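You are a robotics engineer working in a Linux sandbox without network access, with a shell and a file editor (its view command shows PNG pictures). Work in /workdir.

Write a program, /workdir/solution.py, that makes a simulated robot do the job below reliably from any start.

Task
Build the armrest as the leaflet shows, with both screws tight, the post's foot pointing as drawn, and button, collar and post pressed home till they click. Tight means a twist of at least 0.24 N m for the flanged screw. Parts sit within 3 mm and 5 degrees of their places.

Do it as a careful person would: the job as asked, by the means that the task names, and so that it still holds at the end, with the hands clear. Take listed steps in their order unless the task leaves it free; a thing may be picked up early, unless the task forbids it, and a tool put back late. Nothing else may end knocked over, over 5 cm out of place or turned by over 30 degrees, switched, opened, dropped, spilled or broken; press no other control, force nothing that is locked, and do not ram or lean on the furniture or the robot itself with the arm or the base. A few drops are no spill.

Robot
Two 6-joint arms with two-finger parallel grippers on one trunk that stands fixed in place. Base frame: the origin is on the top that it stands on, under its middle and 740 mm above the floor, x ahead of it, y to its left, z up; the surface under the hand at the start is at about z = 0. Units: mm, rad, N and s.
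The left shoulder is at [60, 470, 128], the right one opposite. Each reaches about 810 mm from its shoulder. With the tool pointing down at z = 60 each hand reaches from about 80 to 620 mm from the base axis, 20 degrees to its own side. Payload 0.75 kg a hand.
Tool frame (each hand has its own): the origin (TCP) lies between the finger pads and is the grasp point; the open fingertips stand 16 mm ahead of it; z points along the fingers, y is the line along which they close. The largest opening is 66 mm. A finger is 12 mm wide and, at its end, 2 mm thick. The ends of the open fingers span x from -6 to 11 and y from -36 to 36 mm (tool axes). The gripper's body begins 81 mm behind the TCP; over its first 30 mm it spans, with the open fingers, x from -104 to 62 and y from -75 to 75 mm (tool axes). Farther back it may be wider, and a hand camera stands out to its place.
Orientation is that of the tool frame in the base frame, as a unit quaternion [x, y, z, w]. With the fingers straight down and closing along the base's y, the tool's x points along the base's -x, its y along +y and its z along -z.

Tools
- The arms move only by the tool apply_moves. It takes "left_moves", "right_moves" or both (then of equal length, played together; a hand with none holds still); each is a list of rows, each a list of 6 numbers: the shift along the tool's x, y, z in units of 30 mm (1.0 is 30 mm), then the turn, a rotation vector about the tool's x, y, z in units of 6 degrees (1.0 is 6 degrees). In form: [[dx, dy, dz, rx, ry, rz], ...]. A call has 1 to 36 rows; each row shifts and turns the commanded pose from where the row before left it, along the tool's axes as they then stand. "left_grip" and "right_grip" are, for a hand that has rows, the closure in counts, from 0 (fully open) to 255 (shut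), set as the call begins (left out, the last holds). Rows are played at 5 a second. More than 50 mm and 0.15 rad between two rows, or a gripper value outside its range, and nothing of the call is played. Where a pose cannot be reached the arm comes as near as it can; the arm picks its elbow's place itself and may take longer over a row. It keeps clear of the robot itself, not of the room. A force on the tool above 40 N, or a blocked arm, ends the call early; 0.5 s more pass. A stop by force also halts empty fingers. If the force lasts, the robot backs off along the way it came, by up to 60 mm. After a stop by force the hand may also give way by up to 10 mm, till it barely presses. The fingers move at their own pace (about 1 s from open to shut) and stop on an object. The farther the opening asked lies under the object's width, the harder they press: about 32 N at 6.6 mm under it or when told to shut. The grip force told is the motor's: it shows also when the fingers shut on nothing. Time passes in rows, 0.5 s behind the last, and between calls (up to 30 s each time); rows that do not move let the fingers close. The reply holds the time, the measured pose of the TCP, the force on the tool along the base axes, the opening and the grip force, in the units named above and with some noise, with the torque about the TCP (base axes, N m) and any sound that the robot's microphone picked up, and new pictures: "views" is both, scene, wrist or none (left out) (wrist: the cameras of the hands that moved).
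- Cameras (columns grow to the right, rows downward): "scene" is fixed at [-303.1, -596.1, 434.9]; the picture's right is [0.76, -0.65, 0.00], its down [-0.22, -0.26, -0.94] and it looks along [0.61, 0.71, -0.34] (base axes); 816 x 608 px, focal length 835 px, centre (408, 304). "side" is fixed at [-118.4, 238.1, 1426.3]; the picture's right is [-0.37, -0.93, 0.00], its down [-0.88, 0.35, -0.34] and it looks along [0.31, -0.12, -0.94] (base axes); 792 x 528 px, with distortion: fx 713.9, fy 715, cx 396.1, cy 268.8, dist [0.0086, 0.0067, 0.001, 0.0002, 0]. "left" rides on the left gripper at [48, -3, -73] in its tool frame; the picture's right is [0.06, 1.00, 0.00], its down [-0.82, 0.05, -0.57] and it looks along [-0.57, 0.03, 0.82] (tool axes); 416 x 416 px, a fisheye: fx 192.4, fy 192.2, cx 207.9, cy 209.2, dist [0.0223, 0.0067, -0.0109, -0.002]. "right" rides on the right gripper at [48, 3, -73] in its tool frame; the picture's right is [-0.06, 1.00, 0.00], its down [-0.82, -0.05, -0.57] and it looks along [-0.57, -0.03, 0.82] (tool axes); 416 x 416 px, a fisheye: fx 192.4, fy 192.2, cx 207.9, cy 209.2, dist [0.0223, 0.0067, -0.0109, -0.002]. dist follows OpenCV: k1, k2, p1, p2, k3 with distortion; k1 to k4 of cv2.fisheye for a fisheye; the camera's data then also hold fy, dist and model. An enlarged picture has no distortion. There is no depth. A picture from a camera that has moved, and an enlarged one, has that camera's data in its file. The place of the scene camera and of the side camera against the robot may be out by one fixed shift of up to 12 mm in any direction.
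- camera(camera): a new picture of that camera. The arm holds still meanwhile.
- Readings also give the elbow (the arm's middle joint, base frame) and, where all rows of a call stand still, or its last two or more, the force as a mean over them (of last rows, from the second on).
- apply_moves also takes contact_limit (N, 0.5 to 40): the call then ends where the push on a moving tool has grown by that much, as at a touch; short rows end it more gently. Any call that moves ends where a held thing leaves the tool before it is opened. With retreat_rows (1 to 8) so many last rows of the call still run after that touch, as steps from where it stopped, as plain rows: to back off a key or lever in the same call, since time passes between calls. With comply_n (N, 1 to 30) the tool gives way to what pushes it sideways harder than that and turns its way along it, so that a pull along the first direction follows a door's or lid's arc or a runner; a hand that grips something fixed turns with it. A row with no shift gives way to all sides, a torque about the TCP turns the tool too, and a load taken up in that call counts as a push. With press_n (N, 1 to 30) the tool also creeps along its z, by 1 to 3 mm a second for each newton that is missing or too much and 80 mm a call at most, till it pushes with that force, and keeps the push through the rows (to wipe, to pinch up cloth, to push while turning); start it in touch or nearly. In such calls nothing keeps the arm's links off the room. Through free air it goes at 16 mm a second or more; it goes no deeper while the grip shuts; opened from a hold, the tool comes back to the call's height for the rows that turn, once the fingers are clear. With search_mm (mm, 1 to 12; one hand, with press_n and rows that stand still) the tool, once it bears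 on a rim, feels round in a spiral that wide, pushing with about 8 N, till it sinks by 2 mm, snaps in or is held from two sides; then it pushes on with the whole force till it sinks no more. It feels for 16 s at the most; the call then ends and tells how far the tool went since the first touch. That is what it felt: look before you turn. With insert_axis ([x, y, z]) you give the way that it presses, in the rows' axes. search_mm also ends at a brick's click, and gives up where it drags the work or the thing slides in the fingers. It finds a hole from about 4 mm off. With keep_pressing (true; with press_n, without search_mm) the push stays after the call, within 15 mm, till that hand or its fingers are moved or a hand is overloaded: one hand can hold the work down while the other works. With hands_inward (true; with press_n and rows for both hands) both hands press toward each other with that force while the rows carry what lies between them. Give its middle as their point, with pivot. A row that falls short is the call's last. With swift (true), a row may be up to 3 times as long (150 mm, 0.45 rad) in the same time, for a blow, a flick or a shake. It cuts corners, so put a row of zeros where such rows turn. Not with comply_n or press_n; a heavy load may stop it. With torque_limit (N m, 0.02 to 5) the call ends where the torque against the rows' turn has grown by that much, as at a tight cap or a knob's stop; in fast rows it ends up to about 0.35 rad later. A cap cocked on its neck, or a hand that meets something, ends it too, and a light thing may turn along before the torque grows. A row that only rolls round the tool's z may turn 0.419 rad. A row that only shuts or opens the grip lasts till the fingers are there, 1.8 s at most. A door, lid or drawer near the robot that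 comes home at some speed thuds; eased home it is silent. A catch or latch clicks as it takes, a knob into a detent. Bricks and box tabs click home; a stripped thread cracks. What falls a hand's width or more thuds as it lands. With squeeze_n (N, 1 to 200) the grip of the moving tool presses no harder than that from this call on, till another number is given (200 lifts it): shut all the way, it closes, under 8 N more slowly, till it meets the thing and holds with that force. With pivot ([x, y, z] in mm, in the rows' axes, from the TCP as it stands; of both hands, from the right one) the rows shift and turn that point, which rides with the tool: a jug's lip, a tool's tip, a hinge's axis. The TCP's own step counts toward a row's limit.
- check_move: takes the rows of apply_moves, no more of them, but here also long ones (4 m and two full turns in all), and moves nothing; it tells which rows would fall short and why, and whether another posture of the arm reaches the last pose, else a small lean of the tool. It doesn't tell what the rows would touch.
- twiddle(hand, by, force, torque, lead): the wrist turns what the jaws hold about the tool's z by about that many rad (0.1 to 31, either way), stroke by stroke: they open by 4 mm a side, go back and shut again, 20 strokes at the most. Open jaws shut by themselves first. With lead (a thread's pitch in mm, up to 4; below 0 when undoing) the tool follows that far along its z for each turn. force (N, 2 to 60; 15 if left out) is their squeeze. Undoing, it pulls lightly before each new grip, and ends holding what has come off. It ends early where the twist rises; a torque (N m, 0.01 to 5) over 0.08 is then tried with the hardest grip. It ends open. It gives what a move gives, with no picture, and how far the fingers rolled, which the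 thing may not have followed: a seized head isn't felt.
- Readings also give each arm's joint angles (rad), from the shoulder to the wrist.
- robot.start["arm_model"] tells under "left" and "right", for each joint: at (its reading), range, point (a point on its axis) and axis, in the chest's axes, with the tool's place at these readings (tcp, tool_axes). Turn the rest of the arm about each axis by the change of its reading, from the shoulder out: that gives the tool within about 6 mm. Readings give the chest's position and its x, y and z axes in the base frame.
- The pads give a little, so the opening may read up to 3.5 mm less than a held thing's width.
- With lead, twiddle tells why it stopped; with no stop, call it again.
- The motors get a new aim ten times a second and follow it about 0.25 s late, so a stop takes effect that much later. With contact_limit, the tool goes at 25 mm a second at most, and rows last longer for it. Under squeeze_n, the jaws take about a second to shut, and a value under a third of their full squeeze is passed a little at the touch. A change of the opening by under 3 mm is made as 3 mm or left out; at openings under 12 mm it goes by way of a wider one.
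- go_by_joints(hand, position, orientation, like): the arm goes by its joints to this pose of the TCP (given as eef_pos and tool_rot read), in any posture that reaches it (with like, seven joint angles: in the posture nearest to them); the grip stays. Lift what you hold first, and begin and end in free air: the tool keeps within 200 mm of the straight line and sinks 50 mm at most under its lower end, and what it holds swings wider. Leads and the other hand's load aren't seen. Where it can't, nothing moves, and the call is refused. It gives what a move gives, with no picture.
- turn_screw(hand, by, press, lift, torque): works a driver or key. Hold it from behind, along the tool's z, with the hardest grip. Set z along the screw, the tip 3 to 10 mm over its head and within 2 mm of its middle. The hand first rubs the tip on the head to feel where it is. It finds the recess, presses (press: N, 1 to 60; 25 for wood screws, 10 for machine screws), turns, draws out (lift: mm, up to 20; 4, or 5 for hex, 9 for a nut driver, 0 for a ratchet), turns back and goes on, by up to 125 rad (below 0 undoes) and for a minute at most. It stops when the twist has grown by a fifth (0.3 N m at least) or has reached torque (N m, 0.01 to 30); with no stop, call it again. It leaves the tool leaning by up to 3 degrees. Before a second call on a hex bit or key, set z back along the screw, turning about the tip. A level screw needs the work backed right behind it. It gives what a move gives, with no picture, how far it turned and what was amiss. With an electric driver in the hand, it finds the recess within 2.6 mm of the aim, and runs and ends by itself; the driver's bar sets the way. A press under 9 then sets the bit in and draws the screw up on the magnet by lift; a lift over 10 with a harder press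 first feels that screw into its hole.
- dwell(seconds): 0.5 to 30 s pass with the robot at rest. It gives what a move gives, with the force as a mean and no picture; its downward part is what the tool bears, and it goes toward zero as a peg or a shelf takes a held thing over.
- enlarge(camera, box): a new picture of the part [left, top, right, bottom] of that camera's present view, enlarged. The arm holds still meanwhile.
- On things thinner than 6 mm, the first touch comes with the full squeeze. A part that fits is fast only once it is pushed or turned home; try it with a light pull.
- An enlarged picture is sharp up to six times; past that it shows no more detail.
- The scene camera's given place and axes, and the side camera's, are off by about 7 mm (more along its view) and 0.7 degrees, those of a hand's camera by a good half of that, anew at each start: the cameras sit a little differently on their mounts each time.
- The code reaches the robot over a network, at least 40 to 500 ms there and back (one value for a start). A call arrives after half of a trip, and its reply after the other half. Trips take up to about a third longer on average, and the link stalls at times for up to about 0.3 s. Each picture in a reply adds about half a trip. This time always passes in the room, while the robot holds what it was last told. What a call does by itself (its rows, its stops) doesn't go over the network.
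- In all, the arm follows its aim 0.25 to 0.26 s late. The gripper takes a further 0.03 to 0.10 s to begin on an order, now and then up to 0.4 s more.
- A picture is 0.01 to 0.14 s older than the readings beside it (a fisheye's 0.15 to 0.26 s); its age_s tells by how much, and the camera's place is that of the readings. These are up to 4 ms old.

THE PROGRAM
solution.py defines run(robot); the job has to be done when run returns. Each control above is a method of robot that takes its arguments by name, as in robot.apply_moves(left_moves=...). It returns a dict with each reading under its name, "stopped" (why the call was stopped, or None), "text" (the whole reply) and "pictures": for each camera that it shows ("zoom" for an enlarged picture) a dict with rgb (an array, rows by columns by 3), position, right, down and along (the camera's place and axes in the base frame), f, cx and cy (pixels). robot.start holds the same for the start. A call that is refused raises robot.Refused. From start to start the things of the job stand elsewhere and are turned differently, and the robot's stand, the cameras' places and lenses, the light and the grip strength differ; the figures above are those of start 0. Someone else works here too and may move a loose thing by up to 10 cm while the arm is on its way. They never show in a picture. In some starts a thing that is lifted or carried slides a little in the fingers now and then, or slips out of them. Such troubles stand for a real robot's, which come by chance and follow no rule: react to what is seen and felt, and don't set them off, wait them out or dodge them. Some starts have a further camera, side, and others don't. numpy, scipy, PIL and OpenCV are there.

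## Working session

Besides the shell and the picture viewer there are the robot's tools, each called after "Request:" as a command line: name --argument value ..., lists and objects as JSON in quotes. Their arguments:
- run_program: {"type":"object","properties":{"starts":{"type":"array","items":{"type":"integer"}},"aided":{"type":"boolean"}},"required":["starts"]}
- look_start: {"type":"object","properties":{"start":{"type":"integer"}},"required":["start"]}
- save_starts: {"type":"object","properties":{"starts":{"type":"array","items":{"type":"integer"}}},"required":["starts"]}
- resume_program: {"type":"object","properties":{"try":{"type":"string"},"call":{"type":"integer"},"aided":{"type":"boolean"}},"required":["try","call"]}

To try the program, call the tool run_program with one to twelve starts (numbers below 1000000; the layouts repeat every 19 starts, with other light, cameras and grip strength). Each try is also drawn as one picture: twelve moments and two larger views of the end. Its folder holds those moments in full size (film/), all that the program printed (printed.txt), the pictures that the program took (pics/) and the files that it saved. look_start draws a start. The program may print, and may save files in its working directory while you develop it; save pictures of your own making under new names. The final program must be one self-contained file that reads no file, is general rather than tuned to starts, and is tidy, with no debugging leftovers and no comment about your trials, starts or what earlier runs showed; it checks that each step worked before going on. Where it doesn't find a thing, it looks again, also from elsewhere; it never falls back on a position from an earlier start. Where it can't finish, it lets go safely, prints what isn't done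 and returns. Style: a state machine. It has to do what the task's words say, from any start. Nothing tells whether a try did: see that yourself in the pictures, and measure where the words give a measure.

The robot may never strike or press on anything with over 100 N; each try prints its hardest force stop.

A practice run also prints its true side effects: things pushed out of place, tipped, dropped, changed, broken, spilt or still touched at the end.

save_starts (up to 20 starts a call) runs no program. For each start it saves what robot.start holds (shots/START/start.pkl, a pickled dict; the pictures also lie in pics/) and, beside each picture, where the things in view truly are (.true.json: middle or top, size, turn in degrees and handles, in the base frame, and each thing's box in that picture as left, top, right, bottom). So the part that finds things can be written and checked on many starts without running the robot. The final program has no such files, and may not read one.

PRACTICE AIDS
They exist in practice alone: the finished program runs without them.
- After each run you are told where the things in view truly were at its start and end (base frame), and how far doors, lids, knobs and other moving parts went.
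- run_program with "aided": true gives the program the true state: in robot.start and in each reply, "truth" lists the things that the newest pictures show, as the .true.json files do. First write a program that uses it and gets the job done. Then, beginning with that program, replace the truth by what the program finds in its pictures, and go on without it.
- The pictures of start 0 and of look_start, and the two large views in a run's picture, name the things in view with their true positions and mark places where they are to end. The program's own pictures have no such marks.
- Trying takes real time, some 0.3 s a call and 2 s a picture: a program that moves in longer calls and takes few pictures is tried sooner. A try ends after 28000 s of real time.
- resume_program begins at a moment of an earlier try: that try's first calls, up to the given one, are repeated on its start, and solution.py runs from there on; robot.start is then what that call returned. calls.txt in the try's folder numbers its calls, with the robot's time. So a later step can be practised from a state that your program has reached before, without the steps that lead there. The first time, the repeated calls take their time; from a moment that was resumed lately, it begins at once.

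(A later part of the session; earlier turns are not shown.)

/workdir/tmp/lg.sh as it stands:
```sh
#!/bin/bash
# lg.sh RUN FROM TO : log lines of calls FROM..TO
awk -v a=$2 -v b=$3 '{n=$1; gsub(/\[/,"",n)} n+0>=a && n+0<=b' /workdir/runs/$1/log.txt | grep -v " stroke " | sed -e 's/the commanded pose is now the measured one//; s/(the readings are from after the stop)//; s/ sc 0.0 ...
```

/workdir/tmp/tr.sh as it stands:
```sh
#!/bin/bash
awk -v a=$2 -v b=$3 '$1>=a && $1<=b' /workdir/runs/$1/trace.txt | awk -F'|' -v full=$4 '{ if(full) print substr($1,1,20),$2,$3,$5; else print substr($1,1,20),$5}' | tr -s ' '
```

Request:
run_program --starts '[23,37,38,39,43,44,42,45,46,47,48,49]' --aided true

```text
start 23: the program ran to its end; ended at 1162 s after 678 calls; force stops 0; side effects: none; picture: runs/054_start23/film.png
truly, at the start (base frame, mm): backing plate middle [285.0, 190.0, 24.0], turned 0.0 degrees; arm sleeve middle [308.0, 362.0, 50.0], turned -91.0 degrees; button spring middle [378.0, 61.0, 13.0], turned -119.0 degrees; flanged screw middle [186.0, -55.0, 21.0], turned -118.0 degrees; flanged screw middle [182.0, 285.0, 9.0], turned -163.0 degrees; height button middle [127.0, -68.0, 11.0], turned -128.0 degrees; guide collar middle [200.0, -210.0, 9.0], turned -11.0 degrees; arm post middle [383.0, -106.0, 28.0], turned 65.0 degrees; arm pad middle [295.0, -15.0, 31.0], turned -90.0 degrees; leaflet middle [579.0, 25.0, 133.0], turned -90.0 degrees; cross screwdriver middle [229.0, -346.0, 15.0], turned -38.0 degrees; insulating tape middle [585.0, 465.0, 10.0], turned -90.0 degrees
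truly, at the end (base frame, mm): backing plate middle [295.0, -15.0, 40.0], turned 90.0 degrees; arm sleeve middle [295.0, -14.0, 92.0], turned -90.0 degrees; button spring middle [295.0, -68.0, 64.0], turned -99.0 degrees; flanged screw middle [295.0, -99.0, 47.0], turned 127.0 degrees; flanged screw middle [295.0, 71.0, 47.0], turned -5.0 degrees; height button middle [295.0, -67.0, 70.0], turned 141.0 degrees; guide collar middle [295.0, -14.0, 139.0], turned -90.0 degrees; arm post middle [331.0, -15.0, 129.0], turned -90.0 degrees; cross screwdriver middle [226.0, -347.0, 15.0], turned -39.0 degrees; insulating tape middle [585.0, 465.0, 10.0], turned -90.0 degrees; marker pen middle [605.0, -455.0, 9.0], turned -105.0 degrees
The armrest is built.

start 37: the program ran to its end; ended at 1324 s after 921 calls; force stops 1, the hardest at 40 N; side effects: none; picture: runs/054_start37/film.png
truly, at the start (base frame, mm): backing plate middle [385.0, 190.0, 24.0], turned 0.0 degrees; arm sleeve middle [267.0, 312.0, 50.0], turned 139.0 degrees; button spring middle [426.0, -206.0, 13.0], turned 52.0 degrees; flanged screw middle [316.0, -246.0, 9.0], turned -73.0 degrees; flanged screw middle [484.0, 107.0, 9.0], turned 68.0 degrees; height button middle [248.0, -135.0, 11.0], turned 157.0 degrees; guide collar middle [121.0, -143.0, 9.0], turned -117.0 degrees; arm post middle [510.0, -82.0, 28.0], turned 6.0 degrees; arm pad middle [395.0, -15.0, 31.0], turned -90.0 degrees; cross screwdriver middle [445.0, -321.0, 15.0], turned 23.0 degrees; leaflet middle [679.0, 25.0, 133.0], turned -90.0 degrees
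truly, at the end (base frame, mm): backing plate middle [395.0, -15.0, 40.0], turned -90.0 degrees; arm sleeve middle [395.0, -16.0, 92.0], turned -91.0 degrees; button spring middle [394.0, -69.0, 64.0], turned 133.0 degrees; flanged screw middle [394.0, -100.0, 47.0], turned 133.0 degrees; flanged screw middle [395.0, 70.0, 47.0], turned -71.0 degrees; height button middle [394.0, -69.0, 70.0], turned 171.0 degrees; guide collar middle [395.0, -16.0, 139.0], turned 89.0 degrees; arm post middle [431.0, -17.0, 129.0], turned -91.0 degrees; cross screwdriver middle [450.0, -324.0, 15.0], turned 21.0 degrees; insulating tape middle [685.0, 465.0, 10.0], turned -90.0 degrees
pressing the post home: the right hand was stopped: stopped in row 10 (right hand): the force on the tool passed its limit at 40 N (the readings are from after the stop); the commanded pose is now the measured one
pressing the post home: the right hand was stopped: stopped in row 5 (right hand): the arm was blocked; the commanded pose is now the measured one
pressing the post home: the right hand was stopped: stopped in row 5 (right hand): the arm was blocked; the commanded pose is now the measured one
The armrest is built.

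start 38: the program ran to its end; ended at 1204 s after 677 calls; force stops 0; side effects: none; picture: runs/054_start38/film.png
truly, at the start (base frame, mm): backing plate middle [335.0, 240.0, 24.0], turned 0.0 degrees; arm sleeve middle [313.0, 434.0, 50.0], turned 164.0 degrees; button spring middle [269.0, 114.0, 13.0], turned -168.0 degrees; flanged screw middle [470.0, 62.0, 9.0], turned 33.0 degrees; flanged screw middle [369.0, -191.0, 9.0], turned -156.0 degrees; height button middle [323.0, -183.0, 11.0], turned -7.0 degrees; guide collar middle [120.0, -142.0, 9.0], turned 159.0 degrees; arm post middle [483.0, -111.0, 24.0], turned 1.0 degrees; arm pad middle [345.0, 35.0, 31.0], turned -90.0 degrees; leaflet middle [629.0, 75.0, 133.0], turned -90.0 degrees; cross screwdriver middle [435.0, -284.0, 15.0], turned -24.0 degrees
truly, at the end (base frame, mm): backing plate middle [356.0, 82.0, 49.0], turned -68.0 degrees; arm sleeve middle [313.0, 434.0, 50.0], turned 164.0 degrees; button spring middle [269.0, 114.0, 13.0], turned -168.0 degrees; flanged screw middle [470.0, 62.0, 9.0], turned 33.0 degrees; flanged screw middle [369.0, -191.0, 9.0], turned -156.0 degrees; height button middle [323.0, -183.0, 11.0], turned -7.0 degrees; guide collar middle [120.0, -142.0, 9.0], turned 159.0 degrees; arm post middle [483.0, -111.0, 24.0], turned 1.0 degrees; cross screwdriver middle [435.0, -284.0, 15.0], turned -24.0 degrees; insulating tape middle [635.0, 515.0, 10.0], turned -90.0 degrees; arm pad middle [345.0, 35.0, 31.0], turned -90.0 degrees; marker pen middle [655.0, -405.0, 9.0], turned -105.0 degrees; leaflet middle [629.0, 75.0, 133.0], turned -90.0 degrees
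laying the plate over the studs: the left hand was stopped: stopped in row 15 (left hand): the held thing left the tool; the commanded pose is now the measured one
laying the plate over the studs: no hand can take the plate as it lies
laying the plate over the studs: the plate is nowhere to be seen
laying the plate over the studs: no hand can take the plate as it lies
laying the plate over the studs: the plate is nowhere to be seen
laying the plate over the studs: the plate is nowhere to be seen
laying the plate over the studs: the plate is nowhere to be seen
laying the plate over the studs: the plate is nowhere to be seen
laying the plate over the studs: the plate is nowhere to be seen
laying the plate over the studs: the plate is nowhere to be seen
laying the plate over the studs: the plate is nowhere to be seen
laying the plate over the studs: the plate is nowhere to be seen
Not done: laying the plate over the studs; setting the sleeve over the studs; setting the screws in; running the screws down; tightening the screws; putting the screwdriver back; setting the spring in; pressing the button home; pressing the collar home; pressing the post home; taking the hands clear

start 39: the program ran to its end; ended at 1975 s after 1340 calls; force stops 7, the hardest at 40 N; side effects: ar post is still touched; ar post does not stay where it was left; picture: runs/054_start39/film.png
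truly, at the start (base frame, mm): backing plate middle [385.0, 240.0, 24.0], turned 0.0 degrees; arm sleeve middle [324.0, 425.0, 50.0], turned 60.0 degrees; button spring middle [245.0, -217.0, 13.0], turned 121.0 degrees; flanged screw middle [234.0, 2.0, 9.0], turned -16.0 degrees; flanged screw middle [237.0, -148.0, 9.0], turned -43.0 degrees; height button middle [298.0, 108.0, 11.0], turned 76.0 degrees; guide collar middle [487.0, -4.0, 13.0], turned 98.0 degrees; arm post middle [519.0, 18.0, 39.0], turned 96.0 degrees; arm pad middle [395.0, 35.0, 31.0], turned -90.0 degrees; cross screwdriver middle [447.0, -292.0, 15.0], turned -13.0 degrees; leaflet middle [676.0, 78.0, 133.0], turned -88.0 degrees
truly, at the end (base frame, mm): backing plate middle [395.0, 35.0, 40.0], turned -90.0 degrees; arm sleeve middle [395.0, 35.0, 92.0], turned -91.0 degrees; button spring middle [394.0, -18.0, 64.0], turned -91.0 degrees; flanged screw middle [396.0, 120.0, 47.0], turned 165.0 degrees; flanged screw middle [394.0, -50.0, 47.0], turned -128.0 degrees; height button middle [394.0, -18.0, 70.0], turned 121.0 degrees; guide collar middle [395.0, 35.0, 139.0], turned 90.0 degrees; arm post middle [432.0, 35.0, 217.0], turned -90.0 degrees; arm pad middle [395.0, 35.0, 31.0], turned -91.0 degrees; leaflet middle [676.0, 78.0, 133.0], turned -88.0 degrees; cross screwdriver middle [447.0, -290.0, 15.0], turned -13.0 degrees; insulating tape middle [685.0, 515.0, 10.0], turned -90.0 degrees
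ped in row 5 (right hand): the arm was blocked; the commanded pose is now the measured one
pressing the post home: the right hand was stopped: stopped in row 5 (right hand): the arm was blocked; the commanded pose is now the measured one
pressing the post home: the right hand was stopped: stopped in row 6 (right hand): the arm was blocked; the commanded pose is now the measured one
pressing the post home: the right hand was stopped: stopped in row 7 (right hand): the force on the tool passed its limit at 40 N (the readings are from after the stop); the commanded pose is now the measured one
pressing the post home: the right hand was stopped: stopped in row 7 (right hand): the force on the tool passed its limit at 40 N (the readings are from after the stop); the commanded pose is now the measured one
freeing the right hand: the right hand was stopped: stopped in row 5 (right hand): the arm was blocked; the commanded pose is now the measured one
freeing the right hand: the right hand was stopped: stopped in row 3 (right hand): the arm was blocked; the commanded pose is now the measured one
freeing the right hand: the right hand was stopped: stopped in row 1 (right hand): the arm was blocked; the commanded pose is now the measured one
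pressing the post home: the right hand was stopped: stopped in row 4 (right hand): the force on the tool passed its limit at 40 N (the readings are from after the stop); the commanded pose is now the measured one
freeing the right hand: the right hand was stopped: stopped in row 3 (right hand): the force on the tool passed its limit at 40 N (the readings are from after the stop); the commanded pose is now the measured one
pressing the post home: the right hand was stopped: stopped in row 4 (right hand): the force on the tool passed its limit at 40 N (the readings are from after the stop); the commanded pose is now the measured one
pressing the post home: the right hand was stopped: stopped in row 4 (right hand): the force on the tool passed its limit at 40 N (the readings are from after the stop); the commanded pose is now the measured one
freeing the right hand: the right hand was stopped: stopped in row 1 (right hand): the arm was blocked; the commanded pose is now the measured one
freeing the right hand: the right hand was stopped: stopped in row 3 (right hand): the force on the tool passed its limit at 40 N (the readings are from after the stop); the commanded pose is now the measured one
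CRASH RuntimeError: real time is up

start 43: the program ran to its end; ended at 1061 s after 765 calls; force stops 0; side effects: none; picture: runs/054_start43/film.png
truly, at the start (base frame, mm): backing plate middle [385.0, 190.0, 24.0], turned 0.0 degrees; arm sleeve middle [369.0, 276.0, 50.0], turned -173.0 degrees; button spring middle [256.0, 92.0, 13.0], turned 65.0 degrees; flanged screw middle [179.0, -163.0, 9.0], turned -77.0 degrees; flanged screw middle [274.0, -255.0, 9.0], turned 138.0 degrees; height button middle [286.0, 44.0, 11.0], turned -114.0 degrees; guide collar middle [530.0, -139.0, 9.0], turned 66.0 degrees; arm post middle [530.0, -230.0, 22.0], turned 90.0 degrees; cross screwdriver middle [334.0, -333.0, 15.0], turned -12.0 degrees; arm pad middle [395.0, -15.0, 31.0], turned -90.0 degrees; leaflet middle [666.0, 50.0, 133.0], turned -86.0 degrees
truly, at the end (base frame, mm): backing plate middle [395.0, -14.0, 40.0], turned 90.0 degrees; arm sleeve middle [396.0, -14.0, 92.0], turned -91.0 degrees; button spring middle [396.0, -67.0, 64.0], turned 90.0 degrees; flanged screw middle [396.0, 71.0, 47.0], turned 94.0 degrees; flanged screw middle [395.0, -99.0, 47.0], turned -156.0 degrees; height button middle [395.0, -67.0, 70.0], turned -79.0 degrees; guide collar middle [396.0, -14.0, 139.0], turned 89.0 degrees; arm post middle [432.0, -15.0, 129.0], turned -92.0 degrees; cross screwdriver middle [332.0, -330.0, 15.0], turned -12.0 degrees; insulating tape middle [685.0, 465.0, 10.0], turned -90.0 degrees
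laying the plate over the studs: the left hand was stopped: stopped in row 5 (left hand): the held thing left the tool; the commanded pose is now the measured one
tightening the screws: the right hand was stopped: stopped in row 5 (right hand): the held thing left the tool; the commanded pose is now the measured one
The armrest is built.

start 44: the program ran to its end; ended at 1260 s after 933 calls; force stops 0; side effects: none; picture: runs/054_start44/film.png
truly, at the start (base frame, mm): backing plate middle [385.0, 190.0, 24.0], turned 0.0 degrees; arm sleeve middle [466.0, 344.0, 50.0], turned 16.0 degrees; button spring middle [536.0, -183.0, 13.0], turned -151.0 degrees; flanged screw middle [260.0, -254.0, 9.0], turned 17.0 degrees; flanged screw middle [308.0, -79.0, 6.0], turned -98.0 degrees; height button middle [253.0, -135.0, 11.0], turned -132.0 degrees; guide collar middle [523.0, -29.0, 9.0], turned -34.0 degrees; arm post middle [450.0, -253.0, 41.0], turned -139.0 degrees; arm pad middle [395.0, -15.0, 31.0], turned -90.0 degrees; cross screwdriver middle [375.0, -325.0, 15.0], turned -1.0 degrees; leaflet middle [679.0, 25.0, 133.0], turned -90.0 degrees
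truly, at the end (base frame, mm): backing plate middle [395.0, -15.0, 40.0], turned 89.0 degrees; arm sleeve middle [395.0, -15.0, 92.0], turned -91.0 degrees; button spring middle [394.0, -67.0, 64.0], turned -150.0 degrees; flanged screw middle [394.0, -99.0, 47.0], turned -158.0 degrees; flanged screw middle [396.0, 71.0, 47.0], turned -126.0 degrees; height button middle [394.0, -68.0, 70.0], turned 76.0 degrees; guide collar middle [395.0, -15.0, 139.0], turned -91.0 degrees; arm post middle [431.0, -16.0, 129.0], turned -91.0 degrees; cross screwdriver middle [374.0, -322.0, 15.0], turned -1.0 degrees; insulating tape middle [685.0, 465.0, 10.0], turned -90.0 degrees
setting the sleeve over the studs: the sleeve does not go in
The armrest is built.

start 42: the program ran to its end; ended at 984 s after 621 calls; force stops 0; side effects: none; picture: runs/054_start42/film.png
truly, at the start (base frame, mm): backing plate middle [285.0, 190.0, 24.0], turned 0.0 degrees; arm sleeve middle [308.0, 362.0, 50.0], turned -91.0 degrees; button spring middle [378.0, 61.0, 13.0], turned -119.0 degrees; flanged screw middle [186.0, -55.0, 21.0], turned -118.0 degrees; flanged screw middle [182.0, 285.0, 9.0], turned -163.0 degrees; height button middle [127.0, -68.0, 11.0], turned -128.0 degrees; guide collar middle [200.0, -210.0, 9.0], turned -11.0 degrees; arm post middle [383.0, -106.0, 28.0], turned 65.0 degrees; arm pad middle [295.0, -15.0, 31.0], turned -90.0 degrees; leaflet middle [579.0, 25.0, 133.0], turned -90.0 degrees; cross screwdriver middle [229.0, -346.0, 15.0], turned -38.0 degrees; insulating tape middle [585.0, 465.0, 10.0], turned -90.0 degrees
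truly, at the end (base frame, mm): backing plate middle [295.0, -15.0, 40.0], turned -90.0 degrees; arm sleeve middle [295.0, -14.0, 92.0], turned -90.0 degrees; button spring middle [295.0, -67.0, 64.0], turned -90.0 degrees; flanged screw middle [295.0, -99.0, 47.0], turned -92.0 degrees; flanged screw middle [295.0, 71.0, 47.0], turned 19.0 degrees; height button middle [295.0, -67.0, 70.0], turned 142.0 degrees; guide collar middle [295.0, -14.0, 139.0], turned -90.0 degrees; arm post middle [331.0, -14.0, 129.0], turned -89.0 degrees; cross screwdriver middle [227.0, -341.0, 15.0], turned -39.0 degrees; insulating tape middle [585.0, 465.0, 10.0], turned -90.0 degrees; marker pen middle [605.0, -455.0, 9.0], turned -105.0 degrees
The armrest is built.

start 45: the program ran to its end; ended at 1057 s after 687 calls; force stops 1, the hardest at 40 N; side effects: none; picture: runs/054_start45/film.png
truly, at the start (base frame, mm): backing plate middle [385.0, 190.0, 24.0], turned 0.0 degrees; arm sleeve middle [459.0, 363.0, 50.0], turned -100.0 degrees; button spring middle [265.0, -142.0, 13.0], turned 66.0 degrees; flanged screw middle [430.0, -167.0, 9.0], turned -127.0 degrees; flanged screw middle [294.0, 109.0, 9.0], turned 53.0 degrees; height button middle [228.0, -52.0, 11.0], turned -90.0 degrees; guide collar middle [328.0, -210.0, 9.0], turned -95.0 degrees; arm post middle [503.0, -185.0, 22.0], turned 125.0 degrees; cross screwdriver middle [379.0, -355.0, 15.0], turned 17.0 degrees; arm pad middle [395.0, -15.0, 31.0], turned -90.0 degrees; leaflet middle [679.0, 25.0, 133.0], turned -90.0 degrees
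truly, at the end (base frame, mm): backing plate middle [395.0, -15.0, 40.0], turned -90.0 degrees; arm sleeve middle [395.0, -14.0, 92.0], turned -90.0 degrees; button spring middle [394.0, -67.0, 64.0], turned -139.0 degrees; flanged screw middle [394.0, -99.0, 47.0], turned -27.0 degrees; flanged screw middle [395.0, 71.0, 47.0], turned -98.0 degrees; height button middle [394.0, -67.0, 70.0], turned 180.0 degrees; guide collar middle [395.0, -14.0, 139.0], turned 90.0 degrees; arm post middle [431.0, -15.0, 129.0], turned -91.0 degrees; cross screwdriver middle [380.0, -356.0, 15.0], turned 17.0 degrees; insulating tape middle [685.0, 465.0, 10.0], turned -90.0 degrees
pressing the post home: the right hand was stopped: stopped in row 5 (right hand): the force on the tool passed its limit at 40 N (the readings are from after the stop); the commanded pose is now the measured one
The armrest is built.

start 46: the program ran to its end; ended at 983 s after 638 calls; force stops 0; side effects: none; picture: runs/054_start46/film.png
truly, at the start (base frame, mm): backing plate middle [385.0, 190.0, 24.0], turned 0.0 degrees; arm sleeve middle [450.0, 358.0, 50.0], turned 84.0 degrees; button spring middle [281.0, 97.0, 13.0], turned -64.0 degrees; flanged screw middle [315.0, -45.0, 9.0], turned 142.0 degrees; flanged screw middle [279.0, 260.0, 9.0], turned -27.0 degrees; height button middle [316.0, 4.0, 11.0], turned -121.0 degrees; guide collar middle [143.0, 41.0, 9.0], turned -53.0 degrees; arm post middle [270.0, -148.0, 22.0], turned 93.0 degrees; arm pad middle [395.0, -15.0, 31.0], turned -90.0 degrees; leaflet middle [647.0, 126.0, 133.0], turned -86.0 degrees; cross screwdriver middle [379.0, -345.0, 15.0], turned -36.0 degrees
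truly, at the end (base frame, mm): backing plate middle [395.0, -14.0, 40.0], turned -90.0 degrees; arm sleeve middle [394.0, -14.0, 92.0], turned -90.0 degrees; button spring middle [394.0, -68.0, 64.0], turned 2.0 degrees; flanged screw middle [395.0, -99.0, 47.0], turned 110.0 degrees; flanged screw middle [395.0, 71.0, 47.0], turned 172.0 degrees; height button middle [394.0, -67.0, 70.0], turned -28.0 degrees; guide collar middle [394.0, -14.0, 139.0], turned -90.0 degrees; arm post middle [431.0, -15.0, 129.0], turned -90.0 degrees; cross screwdriver middle [379.0, -349.0, 15.0], turned -35.0 degrees; insulating tape middle [685.0, 465.0, 10.0], turned -90.0 degrees; leaflet middle [647.0, 126.0, 133.0], turned -86.0 degrees
The armrest is built.

start 47: the program ran to its end; ended at 1073 s after 680 calls; force stops 0; side effects: none; picture: runs/054_start47/film.png
truly, at the start (base frame, mm): backing plate middle [335.0, 290.0, 24.0], turned 0.0 degrees; arm sleeve middle [336.0, 374.0, 50.0], turned 179.0 degrees; button spring middle [481.0, 67.0, 13.0], turned 84.0 degrees; flanged screw middle [454.0, 152.0, 9.0], turned -2.0 degrees; flanged screw middle [192.0, -148.0, 9.0], turned 110.0 degrees; height button middle [466.0, 1.0, 11.0], turned -86.0 degrees; guide collar middle [141.0, -27.0, 9.0], turned 25.0 degrees; arm post middle [403.0, -144.0, 22.0], turned -82.0 degrees; cross screwdriver middle [325.0, -226.0, 15.0], turned -4.0 degrees; arm pad middle [345.0, 85.0, 31.0], turned -90.0 degrees; leaflet middle [614.0, 115.0, 133.0], turned -93.0 degrees
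truly, at the end (base frame, mm): backing plate middle [345.0, 85.0, 40.0], turned -90.0 degrees; arm sleeve middle [344.0, 84.0, 92.0], turned -90.0 degrees; button spring middle [345.0, 32.0, 64.0], turned -133.0 degrees; flanged screw middle [345.0, 169.0, 47.0], turned 157.0 degrees; flanged screw middle [344.0, -1.0, 47.0], turned -83.0 degrees; height button middle [344.0, 31.0, 70.0], turned -27.0 degrees; guide collar middle [344.0, 84.0, 139.0], turned 90.0 degrees; arm post middle [381.0, 83.0, 129.0], turned -92.0 degrees; cross screwdriver middle [324.0, -226.0, 15.0], turned -5.0 degrees; arm pad middle [345.0, 84.0, 31.0], turned -90.0 degrees; leaflet middle [614.0, 115.0, 133.0], turned -93.0 degrees; insulating tape middle [635.0, 565.0, 10.0], turned -90.0 degrees; marker pen middle [655.0, -355.0, 9.0], turned -105.0 degrees
The armrest is built.

start 48: the program ran to its end; ended at 1283 s after 802 calls; force stops 0; side effects: none; picture: runs/054_start48/film.png
truly, at the start (base frame, mm): backing plate middle [385.0, 190.0, 24.0], turned 0.0 degrees; arm sleeve middle [449.0, 352.0, 50.0], turned 156.0 degrees; button spring middle [274.0, -137.0, 5.0], turned 180.0 degrees; flanged screw middle [289.0, 65.0, 9.0], turned -40.0 degrees; flanged screw middle [296.0, -73.0, 9.0], turned 71.0 degrees; height button middle [526.0, 70.0, 11.0], turned -34.0 degrees; guide collar middle [510.0, -116.0, 9.0], turned 0.0 degrees; arm post middle [198.0, -41.0, 32.0], turned -172.0 degrees; arm pad middle [395.0, -15.0, 31.0], turned -90.0 degrees; cross screwdriver middle [443.0, -296.0, 15.0], turned -9.0 degrees; leaflet middle [677.0, 17.0, 133.0], turned -89.0 degrees
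truly, at the end (base frame, mm): backing plate middle [395.0, -14.0, 40.0], turned 89.0 degrees; arm sleeve middle [395.0, -15.0, 92.0], turned -91.0 degrees; button spring middle [394.0, -67.0, 64.0], turned 72.0 degrees; flanged screw middle [396.0, 71.0, 47.0], turned 91.0 degrees; flanged screw middle [394.0, -99.0, 47.0], turned -165.0 degrees; height button middle [394.0, -68.0, 70.0], turned 16.0 degrees; guide collar middle [395.0, -15.0, 139.0], turned -91.0 degrees; arm post middle [432.0, -16.0, 129.0], turned -91.0 degrees; cross screwdriver middle [440.0, -298.0, 15.0], turned -10.0 degrees; insulating tape middle [685.0, 465.0, 10.0], turned -90.0 degrees
The armrest is built.

start 49: the program ran to its end; ended at 1091 s after 717 calls; force stops 0; side effects: none; picture: runs/054_start49/film.png
truly, at the start (base frame, mm): backing plate middle [385.0, 190.0, 24.0], turned 0.0 degrees; arm sleeve middle [461.0, 349.0, 50.0], turned -53.0 degrees; button spring middle [239.0, -140.0, 13.0], turned 174.0 degrees; flanged screw middle [269.0, 108.0, 9.0], turned -114.0 degrees; flanged screw middle [466.0, -77.0, 9.0], turned -71.0 degrees; height button middle [377.0, -181.0, 11.0], turned 74.0 degrees; guide collar middle [194.0, -204.0, 9.0], turned -27.0 degrees; arm post middle [573.0, -334.0, 22.0], turned -178.0 degrees; arm pad middle [395.0, -15.0, 31.0], turned -90.0 degrees; cross screwdriver middle [416.0, -344.0, 15.0], turned 6.0 degrees; leaflet middle [684.0, -8.0, 133.0], turned -84.0 degrees
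truly, at the end (base frame, mm): backing plate middle [395.0, -14.0, 40.0], turned -90.0 degrees; arm sleeve middle [395.0, -14.0, 92.0], turned -90.0 degrees; button spring middle [395.0, -68.0, 64.0], turned -110.0 degrees; flanged screw middle [395.0, 71.0, 47.0], turned 17.0 degrees; flanged screw middle [394.0, -99.0, 47.0], turned 53.0 degrees; height button middle [395.0, -67.0, 70.0], turned 75.0 degrees; guide collar middle [395.0, -14.0, 139.0], turned -90.0 degrees; arm post middle [432.0, -15.0, 129.0], turned -91.0 degrees; cross screwdriver middle [415.0, -343.0, 15.0], turned 5.0 degrees; insulating tape middle [685.0, 465.0, 10.0], turned -90.0 degrees
The armrest is built.
```

```bash
cd /workdir; for s in 39; do n=$(grep -m1 "state  POST" runs/054_start$s/log.txt | cut -d' ' -f1); echo "== $s from $n"; tmp/lg.sh 054_start$s $n $((n+150)) 190 | grep -v " jig " | cut -c1-190 | head -60; done
```

```text
== 39 from 845
845 1281s refit r collar sh 0.99 n 360 moved [-1.01 0.09 -0.56 -0.04 -0.01 0.43] p [392.6 35.8 138.8] tilt 0 ERR [-0.99 -0.13 -0.21] yaw 90 tilt 0 z 130.0 #108
845 1281s state  POST
845 1281s pick l post 20 6.50 0.07 34
850 1290s inspect l post sh 0.97 n 682 sc 1.62 moved [-0.17 -0.33 -0.08 -0.33 0.35 -0.04] p [500.8 405.0 22.0] tilt 88 ERR [-1.41 -0.04 0.04] yaw 30 tilt 88 z -4.0 #109
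852 1294s at grasp l [0.57 0.19 0.48] [-1.60 0.20 1.70]
854 1296s closed l 19.80 32.80 20
859 1303s hold l post sh 0.95 n 606 moved [0.06 -0.20 0.95 0.17 -0.16 -0.14] p [214.0 163.6 53.8] tilt 88 ERR [-1.38 -1.11 0.84] yaw 65 tilt 89 z 27.0 #110
863 1309s put l post [0.64 -0.44 1.39] [-2.5 5.3 7.7]
873 1322s large  post sh 0.92 n 683 sc 1.62 moved  p [216.4 165.2 20.8] tilt 88 ERR [-1.06 -0.51 -1.15] yaw 59 tilt 88 z -4.0 #111
873 1322s pick r post 20 15.50 23.66 34
878 1334s inspect r post sh 1.00 n 698 sc 1.51 moved [0.8 0.4 -2.9 -0.1 -0.4 -0.2] p [217.2 165.7 19.2] tilt 89 ERR [-0.2 -0.1 -2.8] yaw 59 tilt 88 z -4.0 #112
886 1343s at grasp r [0.44 0.43 -0.44] [-1.6 -7.6 0.2]
888 1345s closed r 19.80 32.90 20
889 1347s leave r 72.96 11.37 28
  [890 apply_moves] stopped in row 6 (right hand): the arm was blocked;  None
890 TROUBLE POST Stopped: the right hand was stopped: stopped in row 6 (right hand): the arm was blocked;  ['step', 'do_post', 'mount', 'set_in', 'travel', 'drive', 'glide', 'traced', 'send'
897 1353s hold r post sh 0.96 n 580 moved [-0.02 -0.10 1.18 -0.42 -0.27 -0.25] p [215.6 165.4 56.9] tilt 89 ERR [-0.80 -0.36 -1.08] yaw 40 tilt 89 z 32.0 #113
899 1357s put r post [1.09 1.54 1.85] [0.2 1.6 7.7]
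910 1373s large  post sh 0.90 n 664 sc 1.60 moved  p [216.8 167.4 20.5] tilt 88 ERR [-0.60 -1.39 -1.54] yaw 59 tilt 88 z -4.0 #114
910 1373s pick r post 20 15.50 27.76 34
915 1384s inspect r post sh 0.99 n 693 sc 1.50 moved [1.3 0.9 -3.0 -0.1 -0.5 -0.1] p [218.1 168.3 19.2] tilt 89 ERR [0.7 -0.5 -2.8] yaw 59 tilt 88 z -4.0 #115
917 1388s at grasp r [-0.10 0.05 -0.71] [-1.8 -6.8 1.5]
919 1390s closed r 19.80 33.30 20
920 1392s leave r 72.96 12.87 28
  [921 apply_moves] stopped in row 5 (right hand): the arm was blocked;  None
921 TROUBLE POST Stopped: the right hand was stopped: stopped in row 5 (right hand): the arm was blocked;  ['step', 'do_post', 'mount', 'set_in', 'travel', 'drive', 'glide', 'traced', 'send'
928 1398s hold r post sh 0.95 n 576 moved [-0.24 -0.38 1.21 -0.52 -0.38 -0.21] p [215.9 167.6 56.9] tilt 88 ERR [-0.57 -1.11 -1.08] yaw 49 tilt 88 z 32.0 #116
933 1404s put r post [-0.28 0.64 1.84] [0.7 4.2 9.0]
944 1420s large  post sh 0.90 n 672 sc 1.60 moved  p [216.7 169.2 20.5] tilt 88 ERR [-0.69 -0.53 -1.55] yaw 59 tilt 88 z -4.0 #117
944 1420s pick r post 20 15.50 31.83 34
949 1432s inspect r post sh 0.99 n 696 sc 1.51 moved [1.3 1.0 -2.9 -0.0 -0.5 -0.2] p [218.0 170.2 19.2] tilt 89 ERR [0.6 0.5 -2.8] yaw 59 tilt 88 z -4.0 #118
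953 1438s at grasp r [-0.84 -0.38 -0.68] [-3.4 -9.8 0.7]
955 1439s closed r 19.80 32.40 20
956 1441s leave r 72.96 14.37 28
  [957 apply_moves] stopped in row 5 (right hand): the arm was blocked;  None
957 TROUBLE POST Stopped: the right hand was stopped: stopped in row 5 (right hand): the arm was blocked;  ['step', 'do_post', 'mount', 'set_in', 'travel', 'drive', 'glide', 'traced', 'send'
965 1449s hold r post sh 0.95 n 572 moved [0.12 0.18 1.22 -0.44 -0.26 -0.25] p [217.1 164.5 35.6] tilt 87 ERR [-0.31 -1.20 -1.39] yaw 67 tilt 87 z 8.0 #119
967 1452s put r post [0.6 -0.7 2.2] [2.1 8.4 6.7]
978 1468s large  post sh 0.90 n 672 sc 1.60 moved  p [217.1 169.7 20.1] tilt 88 ERR [-1.28 -1.10 -1.91] yaw 59 tilt 88 z -4.0 #120
978 1468s pick r post 20 15.50 35.70 34
983 1479s inspect r post sh 0.99 n 692 sc 1.50 moved [1.3 1.0 -2.8 -0.1 -0.5 -0.1] p [218.4 170.7 19.3] tilt 89 ERR [-0.0 -0.0 -2.7] yaw 59 tilt 88 z -4.0 #121
985 1483s at grasp r [-0.40 0.46 -0.92] [-2.7 -11.2 0.3]
987 1485s closed r 19.80 32.80 20
988 1487s leave r 72.96 15.87 28
  [989 apply_moves] stopped in row 5 (right hand): the arm was blocked;  None
989 TROUBLE POST Stopped: the right hand was stopped: stopped in row 5 (right hand): the arm was blocked;  ['step', 'do_post', 'mount', 'set_in', 'travel', 'drive', 'glide', 'traced', 'send'
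```

```bash
cd /workdir && tmp/tr.sh 054_start39 886 896 1 | cut -c1-190; for s in 37 45; do echo == $s; n=$(grep -m1 "TROUBLE" runs/054_start$s/log.txt | cut -d' ' -f1);  tmp/lg.sh 054_start$s $((n-6)) $((n+1)) 190 | grep -v " jig " | cut -c1-230; tmp/tr.sh 054_start$s $((n-2)) $((n+2)) 1 | cut -c1-190; done; grep -n "^89[0-1] \|^921 " runs/054_start39/calls.txt | cut -c1-300; cat dev/m_kin.py | sed -n 1,90p
```

```text
886 r 1 settle dq 0 1 -2 -0 -7 1 a-q 2 -9 -19 -0 -1 2 [233.7 121.4 12.2] [-1.6 -7.6 0.2] 0.05 34.4
887 r 1 pick dq 0 -0 -0 1 -2 1 a-q 2 -9 -19 -1 1 1 [233.6 121.8 12.4] [-2.6 -9.7 -0.2] 0.01 19.8
888 r 1 pick dq -0 1 -1 1 0 -0 a-q 2 -9 -17 -2 1 2 [233.7 122.0 12.4] [-2.8 -10.3 0.1] 0.03 19.8
889 r 6 move dq 2 -26 -58 7 76 -7 a-q 0 -66 -23 0 0 -2 [286.4 216.4 50.0] [0.1 1.6 -8.6] -0.01 19.8
890 r 29 drive dq -2 -6 -81 9 186 -4 a-q 0 0 0 0 0 0 [282.2 195.8 62.2] [-2.9 -10.5 -4.7] 0.01 19.8
891 l 1 free dq 0 -0 0 2 -1 0 a-q 0 -16 -7 1 3 1 [336.2 383.3 232.1] [-1.30 -0.70 1.80] -0.04 65.7
892 r 1 free dq 1 0 -27 3 25 2 a-q 0 -36 11 -4 -26 -0 [279.6 193.2 69.7] [-0.4 -4.3 -7.6] 0.04 19.8
894 r 3 drive dq -2 -14 105 -10 -218 -11 a-q -2 -71 3 -4 -14 2 [285.9 215.5 53.6] [3.9 15.4 -3.6] -0.02 19.8
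895 r 1 look dq -0 -2 5 -1 -5 0 a-q -2 -69 -2 -3 -9 2 [286.1 215.6 53.6] [4.5 16.1 -4.3] 0.04 19.8
== 37
759 1115s at grasp r [0.45 -0.05 -0.05] [-7.3 -3.8 0.2]
761 1117s closed r 19.80 32.90 20
762 1119s leave r 62.03 8.28 28
  [763 apply_moves] stopped in row 10 (right hand): the force on the tool passed its limit at 40 N ;  None
763 TROUBLE POST Stopped: the right hand was stopped: stopped in row 10 (right hand): the force on the tool passed its limit at 40 N ;  ['step', 'do_post', 'mount', 'set_in', 'travel', 'driv
761 r 1 pick dq -0 0 -0 0 0 -0 a-q -1 -15 -4 6 -4 0 [540.0 -109.8 17.6] [-10.3 -4.7 -0.1] -0.12 19.8
762 r 6 move dq -3 -21 -50 -4 68 36 a-q 2 -75 -16 2 3 6 [552.3 -3.6 49.6] [0.8 0.3 -8.3] -0.07 19.8
763 r 29 drive dq 29 1 -217 53 214 562 a-q 0 0 0 0 0 0 [568.3 10.5 112.7] [-12.8 -6.3 -6.4] -0.10 19.8
764 l 1 free dq 0 0 0 0 0 0 a-q 2 -23 5 -0 -2 2 [333.5 381.2 237.0] [1.00 -1.60 0.00] 0.02 32.6
765 r 1 free dq 0 -2 5 3 -6 -4 a-q 1 -42 -14 7 6 5 [568.9 11.4 111.1] [15.3 8.9 -4.1] 0.06 19.8
== 45
598 936s at grasp r [0.09 0.26 -0.52] [1.00 -0.40 0.80]
600 938s closed r 19.80 32.20 20
601 940s leave r 81.90 10.93 28
  [602 apply_moves] stopped in row 5 (right hand): the force on the tool passed its limit at 40 N ;  None
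602 TROUBLE POST Stopped: the right hand was stopped: stopped in row 5 (right hand): the force on the tool passed its limit at 40 N ;  ['step', 'do_post', 'mount', 'set_in', 'travel', 'drive
600 r 1 pick dq -0 -1 1 0 -0 -0 a-q 4 -15 -8 5 3 0 [559.8 -198.8 14.8] [4.8 1.7 3.2] 0.05 19.8
601 r 6 move dq 1 14 -95 -4 96 14 a-q 2 -56 0 9 -5 3 [489.3 -100.5 39.8] [-3.8 -1.9 -6.4] -0.01 19.8
602 r 35 drive dq -3 -83 185 -0 30 3 a-q 0 0 0 0 0 0 [455.5 -119.4 37.5] [-6.1 -3.4 -4.3] -0.01 19.8
603 l 1 free dq 0 0 0 0 0 0 a-q 4 -14 -3 -3 -3 -0 [333.2 381.8 237.3] [0.80 -0.30 -0.40] 0.01 31.7
604 r 1 free dq 3 -1 -4 2 -5 -2 a-q -1 -37 9 6 1 2 [457.1 -116.5 39.0] [8.4 3.7 -6.2] -0.03 19.8
890:890 1348.5 s apply_moves
891:891 1349.4 s apply_moves
921:921 1393.9 s apply_moves
from m_geom import *


# ---------------------------------------------------------------------------
# Kinematics of one arm: waist, shoulder, elbow, forearm roll, wrist pitch, wrist roll
# ---------------------------------------------------------------------------
def rot_y(a):
    c, s = math.cos(a), math.sin(a)
    return np.array([[c, 0, s], [0, 1, 0], [-s, 0, c]])


def rot_z(a):
    c, s = math.cos(a), math.sin(a)
    return np.array([[c, -s, 0], [s, c, 0], [0, 0, 1]])


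def wrapped(a):
    return (a + math.pi) % (2 * math.pi) - math.pi


class Chain:
    """Joint angles are kept right-handed about the links, whichever way the motors count."""
    JOINTS = [0, 1, 3, 4, 5, 6]
    INWARD = 1.34       # how far the waist turns toward the trunk

    def __init__(self, model, chest):
        points = np.array(model["point"])
        mirror = np.sign(model["axis"][0][2])
        self.signs = vec(mirror, 1, 1, mirror, 1, mirror)
        self.limits = np.sort(np.array(model["range"])[self.JOINTS] * self.signs[:, None], 1)
        self.shoulder = points[1] + chest
        self.limits[0, int(self.shoulder[1] < 0)] = -math.copysign(self.INWARD, self.shoulder[1])
        upper = points[3] - points[1]
        self.upper = np.linalg.norm(upper)
        self.fore = np.linalg.norm(points[5] - points[3])
        self.hand = np.linalg.norm(model["tcp"] - points[5])
        self.crank = math.atan2(math.hypot(upper[0], upper[1]), upper[2]) - model["at"][1]

    def allows(self, q, margin):
        margins = margin * vec(0.3, 1, 1, 1, 1, 1) if margin > 0 else margin
        return bool(np.all((q > self.limits[:, 0] + margins) & (q < self.limits[:, 1] - margins)))

    def strain(self, points):
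        """How awkward it is to work at each of these points on the bench: 0 at a handy distance, infinite out of reach."""
        ahead, across = (points - self.shoulder).T[:2]
        far = np.hypot(ahead, across)
        strain = np.interp(far, (250, 330, 450, 590), (16, 0, 0, 21), np.inf, np.inf)
        return np.where(np.abs(np.arctan2(across, ahead)) < self.INWARD - 0.06, strain, np.inf)

    def links(self, q):
        """Elbow, wrist, the axes of all joints and the tool's pose."""
        base = rot_z(q[0])
        elbow = self.shoulder + self.upper * (base @ rot_y(q[1] + self.crank))[:, 2]
        fore = base @ rot_y(q[1] + q[2])
        wrist = elbow + self.fore * fore[:, 2]
        rolled = fore @ rot_z(q[3])
        R = rolled @ rot_y(q[4]) @ rot_z(q[5])
        axes = np.array([EZ, base[:, 1], base[:, 1], fore[:, 2], rolled[:, 1], R[:, 2]])
        return elbow, wrist, axes, pose(wrist + self.hand * R[:, 2], R)

    def forward(self, q):
        return self.links(q)[3]

    def jacobian(self, q):
        elbow, wrist, axes, T = self.links(q)
        levers = T[:3, 3] - np.array([self.shoulder, self.shoulder, elbow, wrist, wrist, wrist])
        return np.c_[cross(axes, levers), axes].T

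    def solutions(self, T, margin=0.0):
        """The elbow-up joint angles that give this pose."""
        d = T[:3, 3] - self.hand * T[:3, 2] - self.shoulder
        level, far = math.hypot(d[0], d[1]), np.linalg.norm(d)
        if not 120 < far < self.upper + self.fore - 0.5:
            return []
        line = math.atan2(level, d[2])
        lift = math.acos((self.upper ** 2 + far ** 2 - self.fore ** 2) / (2 * self.upper * far))
        drop = math.acos((self.fore ** 2 + far ** 2 - self.upper ** 2) / (2 * self.fore * far))
        waist, shoulder = math.atan2(d[1], d[0]), line - lift - self.crank
        M = (rot_z(waist) @ rot_y(line + drop)).T @ T[:3, :3]
        pitch = math.acos(np.clip(M[2, 2], -1, 1))
        found = []
        for s in (1, -1):
            q = vec(waist, shoulder, line + drop - shoulder, math.atan2(s * M[1, 2], s * M[0, 2]),
                    s * pitch, math.atan2(s * M[2, 1], -s * M[2, 0]))
            if self.allows(q, margin):
                found.append(q)
        return found

    def inverse(self, T, near, margin=0.0):
        return min(self.solutions(T, margin), key=lambda q: np.abs(q - near).sum(), default=None)
```

```bash
cd /workdir && cat tmp/t75.py | head -20; ls runs/054_start39/ck_* runs/054_start37/ck_* runs/054_start45/ck_* | tr '\n' ' '; grep -n "def hand_balls" -A26 dev/m_shapes.py; grep -n "def post_shape" -A16 dev/m_shapes.py
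```

```text
import sys; sys.path.insert(0,'/workdir/dev')
from fl import *
def load(run,ck):
    c=pickle.load(open(f'/workdir/runs/{run}/ck_{ck}.pkl','rb'))
    c.jig_shape,c.wall_shape,c.jig_spots=jig_shape(),wall_shape(),jig_spots_shape()
    for t in c.things: t.kind=KINDS[t.kind.name]
    return c
if __name__=='__main__':
    c=load('050_start1',804); F=loadfits('050_start1/')
    r=[r for r in F if r['n']==837][-1]; c.post.T=r['fit'][0]
    h=c.hands[1]; c.hands[0].q=c.hands[0].joints_for(c.PARKED['left'],Planner.POSTURE)
    L=c.leaves(c.post); take=c.best_take(c.post,c.post.T,c.offers(L)); print(take.q.round(2).tolist(),take.cost)
    h.q=np.array([1.23, 1.0, 0.6, 0.12, 1.32, -0.35]); h.held=c.post; h.hold=inv(take.grasp.tool); h.aim=h.q+(0,-.064,-.015,0,0,0)
    path=Planner(c,h).route(L[h][take.grasp].lifted,20)
    def send(aims,**k):
        for a in aims[:12]: print((a-h.q).round(3).tolist(),fmt(h.calibration.forward(a)[:3,3]))
    h.send=send; h.glide(path,28); print([b.round(3).tolist() for b in h.band(h.q)])
runs/054_start37/ck_160.pkl runs/054_start37/ck_219.pkl runs/054_start37/ck_476.pkl runs/054_start37/ck_605.pkl runs/054_start37/ck_61.pkl runs/054_start37/ck_622.pkl runs/054_start37/ck_647.pkl runs/054_start37/ck_680.pkl runs/054_start37/ck_749.pkl runs/054_start37/ck_920.pkl runs/054_start37/ck_921.pkl runs/054_start37/ck_97.pkl runs/054_start39/ck_111.pkl runs/054_start39/ck_151.pkl runs/054_start39/ck_282.pkl runs/054_start39/ck_544.pkl runs/054_start39/ck_680.pkl runs/054_start39/ck_696.pkl runs/054_start39/ck_722.pkl runs/054_start39/ck_74.pkl runs/054_start39/ck_752.pkl runs/054_start39/ck_79.pkl runs/054_start39/ck_845.pkl runs/054_start45/ck_154.pkl runs/054_start45/ck_219.pkl runs/054_start45/ck_410.pkl runs/054_start45/ck_471.pkl runs/054_start45/ck_488.pkl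 runs/054_start45/ck_515.pkl runs/054_start45/ck_545.pkl runs/054_start45/ck_57.pkl runs/054_start45/ck_590.pkl runs/054_start45/ck_686.pkl runs/054_start45/ck_687.pkl runs/054_start45/ck_97.pkl 213:def hand_balls(opening):
214-    """Balls (x, y, z, radius) that fill the fingers and the gripper, in the tool's frame."""
215-    balls = []
216-    for height in (0.5, 4, 8, 13, 19, 26, 35, 46, 58, 72, 86):
217-        back = min(height, 62)
218-        inner, outer = 0.1 * back, 1.54 + 0.45 * back
219-        near, far, radius = 5.14 + 0.2 * back + 8 * (height > 50), -5.14 - 0.4 * back, 0.5 + 0.08 * back
220-        for x in (near - radius, (near + far) / 2, far + radius):
221-            for y in (inner + radius, outer - radius):
222-                balls += [(TIP[0] + x, s * (opening / 2 + y), TIP[2] - height, radius) for s in (1, -1)]
223-    balls += [(x, y, -85, 12) for x in (-14, 0, 14) for y in (-63, -42, -21, 0, 21, 42, 63)]
224-    balls += [(x, y, -98, 17) for x in (-24, 24) for y in (-58, -29, 0, 29, 58)]
225-    balls += [(53, 0, -80, 15), (-55, 0, -130, 22), (-85, 0, -128, 30), (0, 0, -135, 32), (0, 0, -170, 32), (0, 0, -200, 34)]
226-    return np.array(balls)
144:def post_shape():
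145-    shape = Shape(2.0)
146-    shape.block(0, 0, 2, 150, 20, 10, trim=2, foot=True)
147-    shape.block(0, 36.5, 150, 155, 24, 48.5, trim=1)
148-    return shape
149-
150-
151-def driver_shape(handle=1.0, shaft=0.4, bit=2.0, shoulder=1.0):
152-    """The screwdriver stands on its tip. The arguments weigh the edges of its sections."""
153-    shape = Shape(1.2)
154-    shape.lathe([(0, 0.4), (3, 2.45), (14, 2.45)], weight=bit)
155-    shape.ring(0, 0, 14, 2.45, up=0, weight=shoulder)
156-    shape.lathe([(14, 2.45), (40, 2.45)], weight=shaft)
157-    shape.lathe([(40, 2.45), (99, 2.45)], weight=0.4 * handle)
158-    shape.lathe([(99, 5), (102, 11.1), (105, 12.9), (109, 13.5), (118, 12.3), (124, 12.6), (139, 15.3), (149, 16.2),
159-                 (169, 16.7), (191, 17), (196, 16.2), (200, 11.8), (203, 4)], weight=handle)
160-    for z, radius in ((109, 13.4), (123.6, 12.6), (184.2, 16.9)):
```

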